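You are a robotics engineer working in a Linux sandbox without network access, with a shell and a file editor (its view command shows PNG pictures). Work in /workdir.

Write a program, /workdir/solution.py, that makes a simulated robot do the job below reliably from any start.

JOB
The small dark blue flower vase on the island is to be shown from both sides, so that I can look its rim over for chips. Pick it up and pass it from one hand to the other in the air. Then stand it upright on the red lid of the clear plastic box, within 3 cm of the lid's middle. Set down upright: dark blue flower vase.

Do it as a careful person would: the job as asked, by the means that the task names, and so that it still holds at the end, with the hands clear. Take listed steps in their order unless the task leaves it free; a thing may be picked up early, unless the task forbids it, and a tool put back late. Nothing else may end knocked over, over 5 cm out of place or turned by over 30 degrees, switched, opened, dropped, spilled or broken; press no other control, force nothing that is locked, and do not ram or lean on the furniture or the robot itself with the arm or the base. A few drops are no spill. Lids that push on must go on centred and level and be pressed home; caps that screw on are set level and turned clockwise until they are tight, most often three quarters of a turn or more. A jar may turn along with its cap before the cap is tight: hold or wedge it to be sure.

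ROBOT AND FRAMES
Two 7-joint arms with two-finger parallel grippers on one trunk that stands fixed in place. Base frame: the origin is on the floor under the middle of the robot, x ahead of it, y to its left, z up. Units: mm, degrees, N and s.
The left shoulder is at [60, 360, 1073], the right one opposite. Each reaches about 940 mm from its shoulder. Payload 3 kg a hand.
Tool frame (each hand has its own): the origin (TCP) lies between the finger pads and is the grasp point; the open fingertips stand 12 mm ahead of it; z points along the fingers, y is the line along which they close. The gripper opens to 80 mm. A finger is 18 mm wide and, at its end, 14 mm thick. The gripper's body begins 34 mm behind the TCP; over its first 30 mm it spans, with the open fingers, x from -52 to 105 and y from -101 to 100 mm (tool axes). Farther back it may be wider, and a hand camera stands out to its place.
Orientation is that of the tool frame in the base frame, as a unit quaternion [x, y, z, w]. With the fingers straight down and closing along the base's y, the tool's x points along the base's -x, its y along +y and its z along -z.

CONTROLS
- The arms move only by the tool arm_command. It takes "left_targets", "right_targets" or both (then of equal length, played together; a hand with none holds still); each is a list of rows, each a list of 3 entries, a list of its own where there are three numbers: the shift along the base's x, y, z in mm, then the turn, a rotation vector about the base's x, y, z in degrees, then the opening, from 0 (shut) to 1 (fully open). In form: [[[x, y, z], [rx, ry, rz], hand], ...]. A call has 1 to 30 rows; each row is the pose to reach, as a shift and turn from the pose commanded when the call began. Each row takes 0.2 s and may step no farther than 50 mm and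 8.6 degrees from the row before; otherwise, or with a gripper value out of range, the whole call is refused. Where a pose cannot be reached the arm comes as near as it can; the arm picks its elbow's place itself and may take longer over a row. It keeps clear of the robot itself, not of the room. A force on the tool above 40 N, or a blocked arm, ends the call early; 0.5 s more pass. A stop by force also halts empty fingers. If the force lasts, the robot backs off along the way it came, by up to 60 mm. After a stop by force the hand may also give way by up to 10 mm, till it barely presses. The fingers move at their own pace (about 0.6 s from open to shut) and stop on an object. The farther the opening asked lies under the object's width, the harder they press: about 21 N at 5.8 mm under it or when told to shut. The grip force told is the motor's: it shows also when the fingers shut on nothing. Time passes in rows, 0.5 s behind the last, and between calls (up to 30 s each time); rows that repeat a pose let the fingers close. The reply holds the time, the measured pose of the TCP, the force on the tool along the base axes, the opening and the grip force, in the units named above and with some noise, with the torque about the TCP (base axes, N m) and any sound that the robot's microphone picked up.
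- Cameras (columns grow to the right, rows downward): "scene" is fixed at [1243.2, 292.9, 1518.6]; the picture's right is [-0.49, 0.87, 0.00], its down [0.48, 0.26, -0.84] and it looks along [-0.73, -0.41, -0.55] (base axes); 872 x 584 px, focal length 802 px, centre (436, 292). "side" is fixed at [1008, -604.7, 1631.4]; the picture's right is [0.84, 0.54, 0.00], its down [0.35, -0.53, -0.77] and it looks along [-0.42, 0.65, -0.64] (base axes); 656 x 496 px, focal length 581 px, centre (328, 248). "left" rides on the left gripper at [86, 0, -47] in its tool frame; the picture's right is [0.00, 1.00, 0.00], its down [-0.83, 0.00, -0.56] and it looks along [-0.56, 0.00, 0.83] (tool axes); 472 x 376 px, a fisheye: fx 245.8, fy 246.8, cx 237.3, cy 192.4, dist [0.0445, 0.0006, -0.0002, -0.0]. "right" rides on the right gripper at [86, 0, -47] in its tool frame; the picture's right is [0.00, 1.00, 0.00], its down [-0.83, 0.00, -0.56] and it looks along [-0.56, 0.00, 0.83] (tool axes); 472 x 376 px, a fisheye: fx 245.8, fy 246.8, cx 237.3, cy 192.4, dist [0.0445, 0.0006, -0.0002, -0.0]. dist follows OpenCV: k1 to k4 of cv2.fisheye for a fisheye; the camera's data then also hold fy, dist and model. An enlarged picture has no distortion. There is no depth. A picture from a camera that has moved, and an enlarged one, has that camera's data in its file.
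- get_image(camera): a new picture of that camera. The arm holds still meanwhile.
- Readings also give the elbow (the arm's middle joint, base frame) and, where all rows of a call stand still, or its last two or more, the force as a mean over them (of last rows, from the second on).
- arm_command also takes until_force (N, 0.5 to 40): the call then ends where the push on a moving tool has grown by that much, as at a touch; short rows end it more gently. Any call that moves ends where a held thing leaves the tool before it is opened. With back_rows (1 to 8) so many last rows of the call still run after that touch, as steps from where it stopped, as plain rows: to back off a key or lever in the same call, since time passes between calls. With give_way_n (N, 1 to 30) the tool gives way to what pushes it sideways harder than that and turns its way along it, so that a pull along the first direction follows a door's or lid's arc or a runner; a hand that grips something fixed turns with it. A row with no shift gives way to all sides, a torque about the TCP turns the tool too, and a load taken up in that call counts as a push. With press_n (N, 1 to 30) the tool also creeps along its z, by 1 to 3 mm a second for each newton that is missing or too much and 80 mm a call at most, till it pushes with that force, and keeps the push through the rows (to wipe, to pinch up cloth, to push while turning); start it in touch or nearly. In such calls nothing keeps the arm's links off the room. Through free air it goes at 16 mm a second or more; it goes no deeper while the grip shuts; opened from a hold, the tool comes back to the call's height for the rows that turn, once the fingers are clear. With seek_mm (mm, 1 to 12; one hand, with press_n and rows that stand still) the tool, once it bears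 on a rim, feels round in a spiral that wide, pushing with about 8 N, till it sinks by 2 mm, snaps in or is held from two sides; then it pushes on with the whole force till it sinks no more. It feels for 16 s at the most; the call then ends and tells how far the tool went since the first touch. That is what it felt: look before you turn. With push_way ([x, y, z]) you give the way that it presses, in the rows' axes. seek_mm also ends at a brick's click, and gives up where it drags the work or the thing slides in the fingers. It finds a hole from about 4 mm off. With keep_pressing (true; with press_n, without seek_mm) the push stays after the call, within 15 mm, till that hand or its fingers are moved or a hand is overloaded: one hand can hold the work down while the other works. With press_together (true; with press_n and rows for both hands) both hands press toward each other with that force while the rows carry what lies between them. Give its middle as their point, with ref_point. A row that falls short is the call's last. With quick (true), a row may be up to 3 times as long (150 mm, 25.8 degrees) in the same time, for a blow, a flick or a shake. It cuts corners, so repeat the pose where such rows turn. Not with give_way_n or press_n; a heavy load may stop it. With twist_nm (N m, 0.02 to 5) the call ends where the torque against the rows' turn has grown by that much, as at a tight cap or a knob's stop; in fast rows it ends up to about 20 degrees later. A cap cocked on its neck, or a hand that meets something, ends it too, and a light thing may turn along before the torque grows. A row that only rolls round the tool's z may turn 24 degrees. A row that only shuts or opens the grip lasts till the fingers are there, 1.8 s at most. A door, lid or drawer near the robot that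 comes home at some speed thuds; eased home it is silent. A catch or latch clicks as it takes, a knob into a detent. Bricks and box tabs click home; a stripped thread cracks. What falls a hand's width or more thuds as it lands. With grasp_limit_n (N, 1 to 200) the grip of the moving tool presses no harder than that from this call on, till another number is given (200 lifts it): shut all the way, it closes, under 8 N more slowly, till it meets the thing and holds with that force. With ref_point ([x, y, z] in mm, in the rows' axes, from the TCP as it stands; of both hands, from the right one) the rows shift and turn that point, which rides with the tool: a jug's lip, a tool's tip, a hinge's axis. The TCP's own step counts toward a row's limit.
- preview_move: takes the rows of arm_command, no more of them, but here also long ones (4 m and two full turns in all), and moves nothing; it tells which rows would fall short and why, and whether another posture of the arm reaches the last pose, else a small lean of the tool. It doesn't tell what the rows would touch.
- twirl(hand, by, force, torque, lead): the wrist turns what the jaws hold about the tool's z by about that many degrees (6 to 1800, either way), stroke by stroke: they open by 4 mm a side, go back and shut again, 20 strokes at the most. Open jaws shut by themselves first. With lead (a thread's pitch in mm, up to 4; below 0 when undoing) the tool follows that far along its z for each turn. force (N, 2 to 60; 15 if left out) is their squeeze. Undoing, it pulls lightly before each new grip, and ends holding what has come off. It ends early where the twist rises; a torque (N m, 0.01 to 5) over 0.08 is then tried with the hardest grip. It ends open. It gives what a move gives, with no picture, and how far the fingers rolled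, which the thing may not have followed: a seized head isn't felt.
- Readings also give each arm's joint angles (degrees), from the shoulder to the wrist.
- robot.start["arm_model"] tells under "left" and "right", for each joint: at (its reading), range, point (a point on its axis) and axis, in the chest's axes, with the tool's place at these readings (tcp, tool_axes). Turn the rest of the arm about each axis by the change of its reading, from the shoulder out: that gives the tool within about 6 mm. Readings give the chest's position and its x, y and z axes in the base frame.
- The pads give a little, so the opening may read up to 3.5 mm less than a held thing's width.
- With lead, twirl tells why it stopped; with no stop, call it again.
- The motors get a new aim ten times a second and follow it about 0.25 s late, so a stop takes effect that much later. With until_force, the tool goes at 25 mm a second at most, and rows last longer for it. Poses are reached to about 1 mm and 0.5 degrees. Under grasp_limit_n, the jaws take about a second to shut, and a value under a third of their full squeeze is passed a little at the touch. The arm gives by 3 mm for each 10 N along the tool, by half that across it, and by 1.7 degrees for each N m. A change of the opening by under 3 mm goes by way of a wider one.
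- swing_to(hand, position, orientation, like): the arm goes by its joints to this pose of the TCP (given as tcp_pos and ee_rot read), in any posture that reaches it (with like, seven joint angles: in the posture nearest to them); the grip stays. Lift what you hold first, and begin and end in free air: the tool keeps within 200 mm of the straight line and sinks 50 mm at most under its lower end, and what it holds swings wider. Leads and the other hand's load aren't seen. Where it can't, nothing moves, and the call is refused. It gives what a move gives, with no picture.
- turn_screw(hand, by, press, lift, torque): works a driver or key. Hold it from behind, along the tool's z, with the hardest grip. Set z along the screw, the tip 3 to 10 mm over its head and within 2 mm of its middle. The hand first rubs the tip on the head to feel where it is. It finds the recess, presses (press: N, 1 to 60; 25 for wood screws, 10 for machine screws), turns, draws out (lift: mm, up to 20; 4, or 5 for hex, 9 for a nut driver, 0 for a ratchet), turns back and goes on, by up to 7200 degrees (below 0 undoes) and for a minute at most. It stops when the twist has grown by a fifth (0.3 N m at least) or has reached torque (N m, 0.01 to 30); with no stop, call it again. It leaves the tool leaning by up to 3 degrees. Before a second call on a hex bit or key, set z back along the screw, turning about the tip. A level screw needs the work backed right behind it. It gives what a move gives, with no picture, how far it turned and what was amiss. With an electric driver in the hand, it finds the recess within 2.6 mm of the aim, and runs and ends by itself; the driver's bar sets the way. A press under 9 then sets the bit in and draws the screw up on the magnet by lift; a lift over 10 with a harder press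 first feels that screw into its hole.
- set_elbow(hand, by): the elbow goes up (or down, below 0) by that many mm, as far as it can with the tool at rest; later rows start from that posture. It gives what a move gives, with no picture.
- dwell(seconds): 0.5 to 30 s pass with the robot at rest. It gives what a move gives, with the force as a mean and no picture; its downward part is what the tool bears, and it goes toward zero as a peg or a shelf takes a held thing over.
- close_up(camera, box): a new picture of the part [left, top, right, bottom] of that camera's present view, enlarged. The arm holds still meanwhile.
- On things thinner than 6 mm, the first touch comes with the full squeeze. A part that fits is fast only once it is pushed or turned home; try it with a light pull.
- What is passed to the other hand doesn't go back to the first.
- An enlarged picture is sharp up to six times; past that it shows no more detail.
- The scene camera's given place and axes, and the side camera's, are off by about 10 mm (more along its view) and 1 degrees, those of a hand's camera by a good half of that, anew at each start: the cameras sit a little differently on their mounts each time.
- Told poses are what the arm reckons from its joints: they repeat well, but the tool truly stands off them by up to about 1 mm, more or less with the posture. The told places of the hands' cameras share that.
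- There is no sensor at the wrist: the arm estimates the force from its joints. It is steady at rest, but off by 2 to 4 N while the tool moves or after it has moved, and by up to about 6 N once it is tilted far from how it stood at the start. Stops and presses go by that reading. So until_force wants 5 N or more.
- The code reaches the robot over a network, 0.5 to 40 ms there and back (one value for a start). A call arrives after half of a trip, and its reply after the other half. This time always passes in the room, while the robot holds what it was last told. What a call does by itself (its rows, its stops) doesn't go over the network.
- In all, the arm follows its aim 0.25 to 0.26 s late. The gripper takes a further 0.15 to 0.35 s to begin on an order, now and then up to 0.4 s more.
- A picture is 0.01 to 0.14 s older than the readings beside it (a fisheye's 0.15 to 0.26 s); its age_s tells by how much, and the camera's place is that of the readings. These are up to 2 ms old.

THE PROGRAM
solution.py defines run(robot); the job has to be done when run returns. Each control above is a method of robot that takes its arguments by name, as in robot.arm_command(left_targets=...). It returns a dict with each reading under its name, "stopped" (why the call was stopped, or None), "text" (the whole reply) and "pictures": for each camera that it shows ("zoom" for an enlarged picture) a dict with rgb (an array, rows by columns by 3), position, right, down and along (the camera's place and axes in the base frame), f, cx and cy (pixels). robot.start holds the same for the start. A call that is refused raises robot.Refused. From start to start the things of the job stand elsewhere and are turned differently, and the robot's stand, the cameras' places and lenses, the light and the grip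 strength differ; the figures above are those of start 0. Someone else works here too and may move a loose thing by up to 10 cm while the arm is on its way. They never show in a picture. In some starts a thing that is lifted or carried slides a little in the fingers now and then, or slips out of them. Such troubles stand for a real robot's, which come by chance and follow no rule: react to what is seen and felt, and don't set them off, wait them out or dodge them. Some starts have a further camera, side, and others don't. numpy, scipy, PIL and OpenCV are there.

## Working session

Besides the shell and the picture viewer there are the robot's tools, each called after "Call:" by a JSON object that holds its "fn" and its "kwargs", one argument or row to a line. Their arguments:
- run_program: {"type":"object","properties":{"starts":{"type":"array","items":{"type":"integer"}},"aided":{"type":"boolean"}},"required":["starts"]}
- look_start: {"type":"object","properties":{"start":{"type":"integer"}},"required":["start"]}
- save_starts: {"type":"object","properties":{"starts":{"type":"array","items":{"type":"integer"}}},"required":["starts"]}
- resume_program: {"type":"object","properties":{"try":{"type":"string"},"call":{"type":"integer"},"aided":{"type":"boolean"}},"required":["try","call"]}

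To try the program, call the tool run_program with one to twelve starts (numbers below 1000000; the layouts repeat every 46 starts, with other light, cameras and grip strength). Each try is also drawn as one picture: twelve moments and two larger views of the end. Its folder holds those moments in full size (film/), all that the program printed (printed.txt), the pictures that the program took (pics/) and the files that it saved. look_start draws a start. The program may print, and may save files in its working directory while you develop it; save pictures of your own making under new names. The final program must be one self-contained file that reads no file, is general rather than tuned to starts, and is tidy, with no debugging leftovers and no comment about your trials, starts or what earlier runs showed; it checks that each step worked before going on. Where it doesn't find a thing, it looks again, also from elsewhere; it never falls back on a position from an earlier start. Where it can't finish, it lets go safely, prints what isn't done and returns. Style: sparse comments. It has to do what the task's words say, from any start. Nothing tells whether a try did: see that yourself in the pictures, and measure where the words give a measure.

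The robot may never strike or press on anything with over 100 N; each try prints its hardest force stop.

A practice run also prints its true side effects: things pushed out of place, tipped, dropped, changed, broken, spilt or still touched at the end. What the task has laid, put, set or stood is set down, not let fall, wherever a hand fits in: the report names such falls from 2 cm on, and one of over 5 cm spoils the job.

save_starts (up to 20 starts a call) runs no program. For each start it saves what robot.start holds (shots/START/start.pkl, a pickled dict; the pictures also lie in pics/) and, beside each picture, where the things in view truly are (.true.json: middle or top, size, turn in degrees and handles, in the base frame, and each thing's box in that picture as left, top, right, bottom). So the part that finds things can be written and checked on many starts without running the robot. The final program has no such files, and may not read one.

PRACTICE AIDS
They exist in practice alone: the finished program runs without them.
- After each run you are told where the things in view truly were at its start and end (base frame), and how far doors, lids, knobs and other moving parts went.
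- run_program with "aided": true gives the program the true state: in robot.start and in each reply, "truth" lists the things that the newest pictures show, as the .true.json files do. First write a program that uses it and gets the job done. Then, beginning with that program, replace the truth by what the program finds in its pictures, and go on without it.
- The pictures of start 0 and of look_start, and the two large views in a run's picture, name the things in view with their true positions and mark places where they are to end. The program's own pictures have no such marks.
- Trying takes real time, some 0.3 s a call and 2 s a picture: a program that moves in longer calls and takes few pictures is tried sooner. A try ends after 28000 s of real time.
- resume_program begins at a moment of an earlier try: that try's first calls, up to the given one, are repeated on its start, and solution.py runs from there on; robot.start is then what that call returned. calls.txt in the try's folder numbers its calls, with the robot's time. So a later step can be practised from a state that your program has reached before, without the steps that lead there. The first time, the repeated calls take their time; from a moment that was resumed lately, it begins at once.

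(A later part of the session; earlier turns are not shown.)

```bash
cd /workdir; for s in 3 5 7 17 21; do echo == $s; grep -e '^plan' -e sense_held -e calibrate -e '##' runs/011_start$s/out.txt | cut -c1-230; grep '^  t' runs/011_start$s/out.txt | awk '{for(i=1;i<=NF;i++) if($i=="w") printf "%s/%s ", $(i+1),$(i+2)} END{print ""}' | tr ' ' '\n' | uniq | tr '\n' ' '; echo; done
```

```text
== 3
calibrate 1.7s (np.float64(915.1), [[0.5, 1.5, 4.6], [2.4, -0.7, -5.1]])
plan 0.0s ('[809.0, 277.1, 972.4] tilt 0 hd -46', 'grasp', [0.99, 0.0, -0.14], [0.0, 0.0, 74.0], Meeting(spot=array([744.        , 264.        , 915.08929884]), headings={'left': -90, 'right': 76}), 8)
sense_held 0.2s ('[743.9, 262.5, 1027.5] tilt 2 hd -90', 'h 105.6', 'T', ([743.0, 262.0, 1028.0], 1, -134.0))
sense_held 0.3s ('[744.6, 261.6, 1018.9] tilt 1 hd -90', 'h 90.1', 'T', ([744.0, 261.0, 1022.0], 0, -130.0))
sense_held 0.2s ('[773.8, 28.7, 1062.8] tilt 2 hd -87', 'h 89.5', 'T', ([771.0, 30.0, 1064.0], 1, -127.0))
## Done: the vase went from hand to hand and stands on the lid.
80.0/80.0 28.8/80.0 28.8/31.4 33.8/27.0 42.8/27.0 79.8/27.0 79.8/26.8 79.8/31.6 79.8/40.8 79.8/79.6  
== 5
calibrate 1.8s (np.float64(915.9), [[-3.4, -0.5, -10.9], [3.2, -0.2, -7.2]])
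plan 0.0s ('[759.1, 232.4, 973.3] tilt 0 hd -50', 'grasp', [0.99, 0.0, -0.14], [0.0, 0.0, 74.0], Meeting(spot=array([760.        , 216.        , 915.87178382]), headings={'left': -90, 'right': 76}), 7)
sense_held 0.3s ('[759.5, 215.7, 1026.0] tilt 2 hd -90', 'h 107.3', 'T', ([760.0, 213.0, 1028.0], 1, -130.0))
sense_held 0.3s ('[759.2, 214.3, 1025.8] tilt 1 hd -90', 'h 82.9', 'T', ([759.0, 213.0, 1028.0], 1, -130.0))
sense_held 0.2s ('[721.0, -13.2, 1065.1] tilt 1 hd -89', 'h 82.9', 'T', ([720.0, -13.0, 1067.0], 1, -128.0))
## Done: the vase went from hand to hand and stands on the lid.
80.0/80.0 29.1/80.0 28.9/31.3 34.0/31.3 43.0/31.3 80.0/31.3 80.0/31.2 80.0/36.1 80.0/45.1 80.0/80.0  
== 7
calibrate 1.7s (np.float64(914.0), [[-0.2, 4.0, -9.0], [-3.0, -5.3, 11.2]])
plan 0.0s ('[807.6, 175.0, 971.5] tilt 0 hd -54', 'grasp', [0.99, 0.0, -0.14], [0.0, 0.0, 74.0], Meeting(spot=array([792.       , 168.       , 914.0316792]), headings={'left': -90, 'right': 76}), 7)
plan 0.0s ('[898.8, 212.8, 971.5] tilt 0 hd -50', 'grasp', [0.99, 0.0, -0.14], [0.0, 0.0, 74.0], Meeting(spot=array([792.       , 168.       , 914.0316792]), headings={'left': -90, 'right': 76}), 9)
sense_held 0.3s ('[794.5, 168.7, 1022.5] tilt 1 hd -90', 'h 109.0', 'T', ([794.0, 167.0, 1022.0], 2, -130.0))
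sense_held 0.3s ('[795.1, 166.3, 1019.8] tilt 2 hd -90', 'h 86.8', 'T', ([794.0, 167.0, 1021.0], 2, -130.0))
sense_held 0.2s ('[769.3, -75.0, 1063.4] tilt 2 hd -94', 'h 85.9', 'T', ([768.0, -73.0, 1061.0], 2, -134.0))
## Done: the vase went from hand to hand and stands on the lid.
80.0/80.0 28.7/80.0 29.3/80.0 29.0/28.7 34.2/28.7 43.2/28.4 80.0/28.4 80.0/27.0 80.0/31.9 80.0/40.9 80.0/80.0  
== 17
calibrate 1.9s (np.float64(914.8), [[5.1, -5.2, 5.2], [3.8, 7.4, -10.5]])
plan 0.0s ('[715.0, 49.0, 972.5] tilt 0 hd -65', 'grasp', [0.99, 0.0, -0.14], [0.0, 0.0, 74.0], Meeting(spot=array([808.        ,  24.        , 914.80779362]), headings={'left': -83, 'right': 83}), 8)
sense_held 0.2s ('[808.2, 23.5, 1027.8] tilt 1 hd -83', 'h 104.5', 'T', ([809.0, 24.0, 1028.0], 1, -107.0))
sense_held 0.2s ('[807.8, 22.9, 1022.8] tilt 2 hd -83', 'h 85.5', 'T', ([807.0, 24.0, 1023.0], 3, -106.0))
sense_held 0.2s ('[753.9, -63.9, 1019.9] tilt 3 hd -81', 'h 87.5', 'T', ([755.0, -62.0, 1020.0], 2, -104.0))
sense_held 0.3s ('[681.6, -187.9, 1060.0] tilt 1 hd -79', 'h 89.7', 'T', ([683.0, -186.0, 1061.0], 2, -101.0))
sense_held 0.2s ('[673.7, -200.0, 1062.0] tilt 1 hd -79', 'h 90.0', 'T', ([675.0, -197.0, 1063.0], 2, -101.0))
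## Done: the vase went from hand to hand and stands on the lid.
80.0/80.0 28.5/80.0 28.5/32.9 33.6/32.2 42.6/31.5 79.6/31.1 79.6/30.4 79.6/29.0 79.6/28.3 79.6/27.4 79.6/27.1 79.6/26.9 79.6/32.0 79.6/40.9 79.6/80.0  
== 21
calibrate 1.8s (np.float64(915.5), [[1.7, 4.4, -8.6], [0.2, 1.9, -3.8]])
plan 0.0s ('[808.9, 301.7, 972.8] tilt 0 hd -44', 'grasp', [0.99, 0.0, -0.14], [0.0, 0.0, 74.0], Meeting(spot=array([696.       , 296.       , 915.5036937]), headings={'left': -83, 'right': 83}), 9)
sense_held 0.3s ('[696.3, 293.6, 1033.6] tilt 2 hd -83', 'h 99.6', 'T', ([696.0, 295.0, 1034.0], 0, -133.0))
sense_held 0.2s ('[696.6, 293.2, 1032.3] tilt 1 hd -83', 'h 76.9', 'T', ([696.0, 295.0, 1033.0], 0, -133.0))
sense_held 0.2s ('[770.1, 51.5, 1064.7] tilt 2 hd -85', 'h 76.5', 'T', ([769.0, 54.0, 1065.0], 1, -135.0))
## Done: the vase went from hand to hand and stands on the lid.
80.1/80.1 28.5/80.1 28.2/80.1 27.6/80.1 27.6/35.1 32.4/35.1 41.4/35.1 79.5/35.1 79.5/34.8 79.5/39.9 79.5/48.9 79.5/79.8  
```

```bash
cd /workdir; ls; ls dev runs | head -100; cat dev/build.sh; wc -l dev/p1.py dev/p2.py dev/debug.py; cat dev/p1.py
```

```text
dev
pics
runs
shots
solution.py
start0
dev:
M0.pkl
M1.pkl
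M2.pkl
aided1.py
base.py
build.sh
cal0.py
cal1.py
cam.py
debug.py
final.py
fing.py
fing2.py
kin.py
m1.png
m2.png
mont.py
off.py
ov.py
p1.py
p2.py
prof.py
showlog.py
summ.py
t1.py
t2.py
t3.py
t4.py
t5.py
vis.py

runs:
003_start14
004_start0
005_start0
006_start1
006_start10
006_start17
006_start19
006_start20
006_start21
006_start27
006_start3
006_start4
006_start5
006_start7
006_start9
007_start9
008_start14
008_start22
008_start9
009_start11
009_start12
009_start17
009_start18
009_start2
009_start24
009_start26
009_start28
009_start29
009_start4
009_start6
009_start8
010_start0
010_start4
011_start1
011_start17
011_start21
011_start3
011_start5
011_start7
#!/bin/bash
cd /workdir; cat dev/p1.py dev/p2.py > dev/final.py
cat dev/final.py "$@" > solution.py; python3 -c "import ast;ast.parse(open('solution.py').read())"; python3 -c "import solution"
  449 dev/p1.py
  484 dev/p2.py
   53 dev/debug.py
  986 total
"""Pass the dark blue vase from the left hand to the right and stand it on the red lid."""
from collections import namedtuple
from itertools import product

import cv2
import numpy as np
from scipy.optimize import least_squares
from scipy.spatial.transform import Rotation

UP = np.array([0.0, 0.0, 1.0])
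HANDS = ("left", "right")
SIDE = {"left": 1, "right": -1}
OTHER = {"left": "right", "right": "left"}

PROFILE = [(0, 22), (30, 30), (85, 12.5), (115, 15)]  # vase: height, radius
BELLY, NECK = 30, 97                                  # heights on the vase
LYING = 100                                           # tilt of a vase on its side
LID_HALF = np.array([82, 49])
LID_TOP, LID_SEAT = 68, 64.5                          # above the counter
THING_HEIGHT = 90                                     # allowed for other things on the counter
VASE_DOUBT = (30, 30, 1, 0.3, 0.3, 40)
HELD_DOUBT = (3, 3, 10, 3, 3, 0.1)
LID_DOUBT = (30, 30, 1.5, 0.1, 0.1, 40)


# ---------------------------------------------------------------- geometry

def unit(v):
    return v / np.linalg.norm(v, axis=-1, keepdims=True)


def turn(vector):
    return Rotation.from_rotvec(vector).as_matrix()


def yaw(degrees):
    return turn(UP * np.radians(degrees))


def pitch(degrees):
    return turn([0, np.radians(degrees), 0])


def span(a, b):
    return np.linalg.norm((a - b)[..., :2], axis=-1)


class Pose(namedtuple("Pose", "p R")):
    def __call__(self, points):
        return points @ self.R.T + self.p

    def __mul__(self, other):
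        return Pose(self(other.p), self.R @ other.R)

    def local(self, points):
        return (points - self.p) @ self.R

    def inverse(self):
        return Pose(-self.p @ self.R, self.R.T)

    def moved(self, shift):
        return Pose(self.p + shift, self.R)

    @property
    def z(self):
        return self.R[:, 2]

    @property
    def tilt(self):
        return np.degrees(np.arccos(np.clip(self.R[2, 2], -1, 1)))


def heading_of(pose):
    """The yaw of a frame that was pitched and then yawed."""
    return np.degrees(np.arctan2(-pose.R[0, 1], pose.R[1, 1]))


def hand_boxes(width):
    """The hand as boxes in its tool frame: fingertips, links, body, plug, wrist, camera."""
    w = width / 2
    fingers = [[(-9, s * a, z0), (9, s * b, z1)]
               for a, b, z0, z1 in ((w, w + 15, -8, 11), (w + 4, w + 27, -36, -8)) for s in (1, -1)]
    rest = [[(-28, -101, -100), (28, 101, -34)], [(-52, -17, -80), (-20, 17, -34)],
            [(-46, -46, -230), (46, 46, -100)], [(20, -20, -75), (105, 20, -34)]]
    return np.sort(np.array(fingers + rest, float), axis=1)


def ring(radius, z, count=40):
    a = np.arange(count) * 2 * np.pi / count
    return np.stack([radius * np.cos(a), radius * np.sin(a), np.full(count, z)], 1)


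def rounded(half, corner, z):
    arc = ring(corner, z, 32)
    return arc + np.sign(np.round(arc, 6) + 1e-9) * [*(half - corner), 0]


def corners(*ranges):
    return np.array(list(product(*ranges)), float)


def plan_grid(middle, half, cell):
    x, y = np.meshgrid(*[np.arange(-h, h, cell) for h in half], indexing="ij")
    return middle + np.stack([x, y, 0 * x], -1)


# ------------------------------------------------------------------ vision

# Convex parts about the origin, a loop that shows inside the outline, and
# a picture tone in which the thing is darker than what is behind it.
Shape = namedtuple("Shape", "parts loop tone")

RINGS = [ring(r, z - BELLY) for z, r in PROFILE]
VASE = Shape([np.vstack(RINGS[:3]), np.vstack(RINGS[2:])], RINGS[3], "bright")
LID = Shape([np.vstack([rounded(LID_HALF, 27, z) for z in (-17, 0)])]
            + [corners((s * 82, s * 84), (-25, 25), (-25, -8)) for s in (1, -1)], None, "pale")


def pads(width):
    a = np.linspace(0, np.pi, 9)
    side = np.vstack([np.stack([9 * np.cos(a), 2.8 + 9 * np.sin(a)], 1), [[-9, -6.4], [9, -6.4]]])
    return Shape([np.vstack([np.insert(side, 1, s * (width / 2 + t), 1) for t in (0.3, 10.2)])
                  for s in (1, -1)], None, "bright")


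class View:
    """A hand camera's picture, with where both hands were when it was taken."""

    def __init__(self, picture, hand, tools, widths):
        self.picture, self.tool, self.width = picture, tools[hand], widths[hand]
        self.covers = [(tools[h], hand_boxes(widths[h])[:-1 if h == hand else None]) for h in HANDS]
        self.rgb = picture["rgb"].astype(np.float32)
        red, green, _ = cv2.split(self.rgb)
        self.tones = {"bright": np.log(self.rgb.max(-1) + 8),
                      "pale": np.minimum(np.log((green + 4) / (red + 4)), 0)}
        self.scale = np.array([picture["f"], picture["fy"]])
        self.centre = np.array([picture["cx"], picture["cy"]])
        self.mounted(np.zeros(6), masked=False)

    def mounted(self, error, masked=True):
        axes = np.stack([self.picture[k] for k in ("right", "down", "along")], 1)
        self.eye = self.picture["position"] + axes @ error[:3]
        self.R = axes @ turn(error[3:])
        self.depth = self.hand_depth() if masked else None
        return self

    def bend(self, angle):
        return angle * np.polyval([*self.picture["dist"][::-1], 1], angle * angle)

    def hand_depth(self):
        """Distance to the hands for every second pixel; 0 outside the lens's circle."""
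        rows, columns = self.rgb.shape[:2]
        m = (np.stack(np.meshgrid(np.arange(0, columns, 2), np.arange(0, rows, 2)), -1)
             - self.centre + 1e-3) / self.scale
        table = np.linspace(0, 1.5, 100)
        angle = np.interp(np.linalg.norm(m, axis=-1), self.bend(table), table)
        rays = np.dstack([unit(m) * np.sin(angle)[..., None], np.cos(angle)]) @ self.R.T
        depth = np.where(angle < 1.05, 1e4, 0)
        for tool, boxes in self.covers:
            eye = tool.local(self.eye)[:, None, None]
            slope = 1 / (np.moveaxis(rays @ tool.R, -1, 0) + 1e-9)
            for low, high in boxes[..., None, None]:
                a, b = (low - 1 - eye) * slope, (high + 1 - eye) * slope
                near, far = np.minimum(a, b).max(0), np.maximum(a, b).min(0)
                depth = np.where((0 < near) & (near < far), np.minimum(depth, near), depth)
        return depth.astype(np.float32)

    def project(self, points):
        d = (points - self.eye) @ self.R
        r = np.hypot(d[..., 0], d[..., 1]) + 1e-9
        angle = np.minimum(np.arctan2(r, d[..., 2]), 1.5)
        return d[..., :2] * (self.bend(angle) / r)[..., None] * self.scale + self.centre

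    def sample(self, image, points):
        """The image at a 2-d array of points; nan where they are out of sight."""
        uv = self.project(points).astype(np.float32)
        values = cv2.remap(image, uv, None, cv2.INTER_LINEAR, borderValue=(np.nan,) * 4)
        if self.depth is not None:
            depth = cv2.remap(self.depth, uv / 2, None, cv2.INTER_NEAREST)
            values[depth < np.linalg.norm(points - self.eye, axis=-1)] = np.nan
        return values

    def pixel(self, point):
        return np.linalg.norm(point - self.eye) / self.scale[0]


def outline(eye, shape, pose, step):
    """Points on the shape's outline as seen from eye, and their outward normals."""
    look = unit(pose.p - eye)
    across = unit(np.cross(look, np.eye(3)[np.argmin(abs(look))]))
    basis = np.stack([across, np.cross(look, across), look], 1)

    def flat(points):
        d = (points - eye) @ basis
        return d[:, :2] * np.linalg.norm(pose.p - eye) / np.maximum(d[:, 2:], 1)

    parts = [pose(p) for p in shape.parts]
    if shape.loop is not None and unit(eye - pose(shape.loop[0])) @ pose.z > 0.3:
        parts.append(pose(shape.loop))
    hulls = [p[cv2.convexHull(flat(p).astype(np.float32), returnPoints=False).ravel()] for p in parts]
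    points, normals = [], []
    for i, hull in enumerate(hulls):
        edge = np.roll(hull, -1, 0) - hull
        length = np.r_[0, np.cumsum(np.linalg.norm(flat(hull + edge) - flat(hull), axis=1))]
        t = np.arange(step / 2, length[-1], step)
        k = np.searchsorted(length, t) - 1
        x = hull[k] + edge[k] * ((t - length[k]) / np.diff(length)[k])[:, None]
        keep = np.ones(len(x), bool)
        for j, other in enumerate(hulls):
            if j != i and i < len(shape.parts):
                e, d = unit(flat(np.roll(other, -1, 0)) - flat(other)), flat(x)[:, None] - flat(other)
                keep &= (e[:, 0] * d[..., 1] - e[:, 1] * d[..., 0]).min(1) < -0.2
        points.append(x[keep])
        normals.append(unit(np.cross(edge[k], x - eye))[keep])
    return np.vstack(points), np.vstack(normals)


def peak(a, b, c):
    return np.clip((a - c) / np.minimum(2 * (a + c - 2 * b), -1e-6), -1, 1)


def match(view, shape, pose, reach, step=2.5):
    """Outline points in sight, their normals, the offset of the edge next to each and its weight."""
    points, normals = outline(view.eye, shape, pose, step)
    pixel = view.pixel(pose.p)
    gap = max(reach / 12, pixel / 2)
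    k, n = max(2, round(max(2 * pixel, reach / 2, 1.5) / gap)), max(2, int(np.ceil(reach / gap)))
    s = np.arange(-n - k, n + k + 1) * gap
    across = np.exp(view.sample(view.tones[shape.tone], points[:, None] + s[:, None] * normals[:, None]))
    seen = np.isfinite(across).all(1)
    weights = np.exp(-0.5 * (np.arange(1, k + 1) / (0.6 * k)) ** 2)
    windows = np.lib.stride_tricks.sliding_window_view(across, 2 * k + 1, 1)[seen]
    outer, inner = windows[..., k + 1:] @ weights, windows[..., :k] @ weights[::-1]
    rise = (outer - inner) / (outer + inner).mean(1, keepdims=True)
    s = s[k:-k]
    j = np.clip((rise * np.exp(-0.5 * (s / reach) ** 2)).argmax(1), 1, 2 * n - 1)
    i = np.arange(len(j))
    offset = s[j] + gap * peak(rise[i, j - 1], rise[i, j], rise[i, j + 1])
    trust = np.clip(rise[i, j] / 0.3, 0, 1) / np.hypot(1, 3 * offset / max(reach, 2 * pixel))
    return points[seen], normals[seen], offset, trust / max(pixel, 0.7)


def contrast(views, shape, pose, shifts=np.zeros((1, 3)), band=1.5):
    """For each shift of the pose, how well its outline shows: -1 to 1, near 0 where it is out of sight."""
    total, count = 0.0, 0.2
    for view in views:
        points, normals = outline(view.eye, shape, pose, 2 * band)
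        width = max(band, 1.3 * view.pixel(pose.p))
        inner, outer = [sum(view.sample(view.tones[shape.tone], points + s * normals + shifts[:, None])
                            for s in (side * width, side * width * 2)) / 2 for side in (-1, 1)]
        rise = np.clip((outer - inner) / 0.6, -1, 1)
        total, count = total + np.nan_to_num(rise).mean(1), count + np.isfinite(rise).mean(1)
    return total / count


def fit(views, shape, pose, doubt, pivot):
    """Move the pose onto the edges; doubt is along x, y, z (mm) and about them (degrees) at the pivot."""
    stiffness = 5 / np.r_[doubt[:3], np.radians(doubt[3:])]
    x, now, pivot = np.zeros(6), pose, pose(pivot)
    for reach in (4, 4, 3, 3, 2, 2):
        rows, wanted = [np.diag(stiffness)], [-stiffness * x]
        for view in views:
            points, normals, offset, trust = match(view, shape, now, reach)
            rows.append(np.hstack([normals, np.cross(points - pivot - x[:3], normals)]) * trust[:, None])
            wanted.append(offset * trust)
        x += np.linalg.lstsq(np.vstack(rows), np.concatenate(wanted), rcond=None)[0]
        now = Pose(pivot + x[:3], turn(x[3:])) * pose.moved(-pivot)
    return now


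def best(scored):
    return max(scored, key=lambda pair: pair[1], default=(None, 0))


def search(views, shape, guesses, within, doubt, pivot=np.zeros(3)):
    """The pose near one of the guesses that fits the pictures best, and its contrast."""
    shifts = corners(*[np.arange(-w, w + 1, 5) for w in within])
    rough = []
    for guess in guesses:
        score = contrast(views, shape, guess, shifts, band=3.5)
        rough.append((guess.moved(shifts[score.argmax()]), score.max()))
    rough.sort(key=lambda r: -r[1])
    fine = [fit(views, shape, pose, doubt, pivot) for pose, _ in rough[:4]]
    return best((pose, contrast(views, shape, pose)[0]) for pose in fine)


def grain(view, grid):
    level = np.log(np.nan_to_num(view.sample(view.rgb, grid).mean(-1)) + 10)
    return cv2.GaussianBlur(level, (0, 0), 0.8) - cv2.GaussianBlur(level, (0, 0), 5)


def parallax(views, height):
    """Camera turn and counter height from the counter's grain in two views a step apart in y."""
    grid = plan_grid(np.r_[(views[0].eye + views[1].eye)[:2] / 2 + [250, 0], height], (350, 400), 2.0)
    a, b = [grain(view, grid) for view in views]
    pairs = []
    for i, j in product(range(20, a.shape[0] - 20, 12), range(36, a.shape[1] - 36, 12)):
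        m = cv2.matchTemplate(b[i - 16:i + 17, j - 32:j + 33], a[i - 12:i + 13, j - 12:j + 13],
                              cv2.TM_CCOEFF_NORMED)
        k, n = np.unravel_index(m.argmax(), m.shape)
        if m[k, n] > 0.7 and 0 < k < 8 and 0 < n < 40:
            shift = np.array([k - 4 + peak(*m[k - 1:k + 2, n]), n - 20 + peak(*m[k, n - 1:n + 2]), 0])
            pairs.append([grid[i, j], grid[i, j] + 2 * shift])
    if len(pairs) < 40:
        return None
    pairs = np.array(pairs)
    shifts = pairs[:, 1, 1] - pairs[:, 0, 1]
    usual = shifts[np.argmax((abs(shifts[:, None] - shifts) < 2).sum(1))]
    pairs = pairs[abs(shifts - usual) < 4]

    def miss(x):
        hits = []
        for k, view in enumerate(views):
            rays = (pairs[:, k] - view.eye) @ view.R @ (view.R @ turn(x[:3])).T
            hits.append(view.eye + rays * (x[3] - view.eye[2]) / rays[:, 2:])
        return np.r_[(hits[0] - hits[1])[:, :2].ravel() / 0.3, x[:3] / 0.01]

    x = least_squares(miss, [0, 0, 0, height], loss="cauchy", x_scale=[0.01, 0.01, 0.01, 5]).x
    return x[:3], x[3], pairs[:, 0]


def mount_error(views, camera_turn):
    """Where the camera really sits, from where it sees its own finger pads."""
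    error = np.r_[0, 0, 0, camera_turn]
    side = np.arange(-12, 12.1, 1.5)
    shifts = corners(side, side, np.arange(-24, 24.1, 2))
    score = 0
    for view in views:
        points, normals = outline(view.mounted(error, masked=False).eye, pads(view.width), view.tool, 3)
        level = cv2.GaussianBlur(view.tones["bright"], (0, 0), 1.5)
        points = points - (shifts @ view.R.T)[:, None]
        rise = view.sample(level, points + 1.2 * normals) - view.sample(level, points - 1.2 * normals)
        score = score + np.clip(np.nan_to_num(rise), -0.3, 0.6).mean(1)
    error[:3] = shifts[score.argmax()]
    for reach in (2, 1.5, 1, 1):
        rows, wanted = [], []
        for view in views:
            view.mounted(error, masked=False)
            _, normals, offset, trust = match(view, pads(view.width), view.tool, reach, step=1.5)
            rows.append(-(normals @ view.R) * trust[:, None])
            wanted.append(offset * trust)
        error[:3] += np.linalg.lstsq(np.vstack(rows), np.concatenate(wanted), rcond=None)[0]
    return error


class Counter:
    """A plan of the counter top: its extent, the box and whatever else stands on it."""
    CELL = 4

    def __init__(self, height, bare_points):
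        self.height, self.bare_points = height, bare_points
        self.grid = plan_grid(np.array([800, 0, height]), (440, 680), self.CELL)
        self.ever_bare = np.zeros(self.grid.shape[:2], bool)
        self.lid = self.to_edge = self.to_thing = None

    def cells(self, points):
        return np.round((points - self.grid[0, 0])[..., :2] / self.CELL).astype(np.int32)

    def at(self, layer, points):
        i = np.clip(self.cells(points), 0, np.array(layer.shape) - 1)
        return layer[i[..., 0], i[..., 1]]

    def distance(self, free):
        return cv2.distanceTransform(np.pad(free, 1).astype(np.uint8), cv2.DIST_L2, 5)[1:-1, 1:-1] * self.CELL

    def bare(self, view):
        """Where the view shows the counter's own colour and grain, and where it shows anything."""
        level = view.tones["bright"]
        fine = abs(cv2.GaussianBlur(level, (0, 0), 0.8) - cv2.GaussianBlur(level, (0, 0), 2.5))
        layers = np.dstack([np.log(cv2.GaussianBlur(view.rgb, (0, 0), 2.5) + 8),
                            np.log(cv2.GaussianBlur(fine, (0, 0), 3) + 1e-3)])
        d = view.sample(layers, self.grid) - np.nanmedian(view.sample(layers, self.bare_points[None])[0], 0)
        colour = d[..., :3]
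        return ((colour.mean(-1) > -0.4) & (np.ptp(colour, axis=-1) < 0.2) & (d[..., 3] > -0.9),
                np.isfinite(d[..., 0]))

    def chart_extent(self, views):
        for view in views:
            self.ever_bare |= self.bare(view)[0]
        solid = cv2.morphologyEx(self.ever_bare.astype(np.uint8), cv2.MORPH_OPEN, np.ones((9, 9)))
        self.to_edge = self.distance(cv2.morphologyEx(solid, cv2.MORPH_CLOSE, np.ones((3, 75))))

    def chart_things(self, views, vase):
        box = self.lid(corners((-84, 84), (-49, 49), (-LID_TOP, 0)))
        bare, odd = False, False
        for view in views:
            known = np.zeros(self.ever_bare.shape, np.uint8)
            for points in (box, vase(np.vstack(RINGS))):
                rays = points - view.eye
                cells = self.cells(view.eye + rays * (self.height - view.eye[2]) / rays[:, 2:])
                cv2.fillConvexPoly(known, cv2.convexHull(cells[:, ::-1].copy()), 1)
            empty, seen = self.bare(view)
            bare, odd = bare | empty, odd | (seen & (cv2.dilate(known, np.ones((9, 9))) == 0))
        things = (odd & ~bare & (self.to_edge > 30) & (self.to_box(self.grid) > 60)).astype(np.uint8)
        self.to_thing = self.distance(cv2.morphologyEx(things, cv2.MORPH_OPEN, np.ones((5, 5))) == 0)

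    def dark_spots(self, views, tone, height, radius, count):
        """Places that high over the counter that look darker than what is round them at that radius."""
        grid = self.grid[::2, ::2] + height * UP
        total, weight = 0.0, 0.3
        for view in views:
            level = cv2.GaussianBlur(np.exp(view.tones[tone]), (0, 0), 2)
            level = np.minimum(level / np.nanmedian(view.sample(level, self.bare_points[None])), 1)
            ray = unit(grid - view.eye)
            u = unit(np.cross(ray, UP))
            inner, outer = [np.sort([view.sample(level, grid + a * u + b * np.cross(ray, u))
                                     for a, b, _ in ring(r, 0, 8)], 0) for r in (radius / 3, radius)]
            rise = outer[2:4].mean(0) - inner[:7].mean(0)
            total, weight = total + np.nan_to_num(rise), weight + np.isfinite(rise)
        score = (total / weight * (self.at(self.to_edge, grid) > 0)).astype(np.float32)
        tops = (score == cv2.dilate(score, np.ones((9, 9)))) & (score > 0.05)
        return grid[tops][np.argsort(-score[tops])[:count]]

    def find_lid(self, views):
        spots = self.dark_spots(views, "pale", LID_TOP - 8, 105, 3)
        return best(search(views, LID, [Pose(spot + 8 * UP, yaw(a)) for a in range(0, 180, 15)],
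                           (40, 40, 0), LID_DOUBT) for spot in spots)

    def find_vase(self, views):
        spots = list(self.dark_spots(views, "bright", BELLY, 45, 5))
        spots += [self.lid(np.array([x, 0, LID_SEAT - LID_TOP + BELLY])) for x in (-40, 40)]
        turns = [np.eye(3)] + [yaw(a) @ pitch(LYING) for a in range(0, 360, 20)]
        return best(search(views, VASE, [Pose(spot, R) for R in turns], (40, 40, 0), VASE_DOUBT)
                    for spot in spots)

    def to_box(self, points):
        d = self.lid.local(points)
        d = np.concatenate([abs(d[..., :2]) - [84, 49], d[..., 2:]], -1)
        return np.linalg.norm(np.maximum(d, 0), axis=-1) + np.minimum(d.max(-1), 0)

    def clearance(self, points):
        """How far the points are from the box and the other things."""
        things = np.maximum(self.at(self.to_thing, points) - 15, points[:, 2] - self.height - THING_HEIGHT)
        return min(things.min(), self.to_box(points).min())

    def follow_lid(self, views):
        lid, score = search(views, LID, [self.lid], (0, 0, 0), LID_DOUBT)
        if score < 0.6:
            guesses = [self.lid.moved(shift) for shift in corners((-80, 0, 80), (-80, 0, 80), [0])]
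            moved, better = search(views, LID, guesses, (40, 40, 0), LID_DOUBT)
            if better > score + 0.15:
                lid, score = moved, better
        if score > 0.5:
            self.lid = Pose(np.r_[lid.p[:2], self.height + LID_TOP], yaw(heading_of(lid)))

    def support(self, point):
        """The height of what lies under the point."""
        on_lid = (abs(self.lid.local(point)[:2]) < LID_HALF).all()
        return self.lid.p[2] - LID_TOP + LID_SEAT if on_lid else self.height
```

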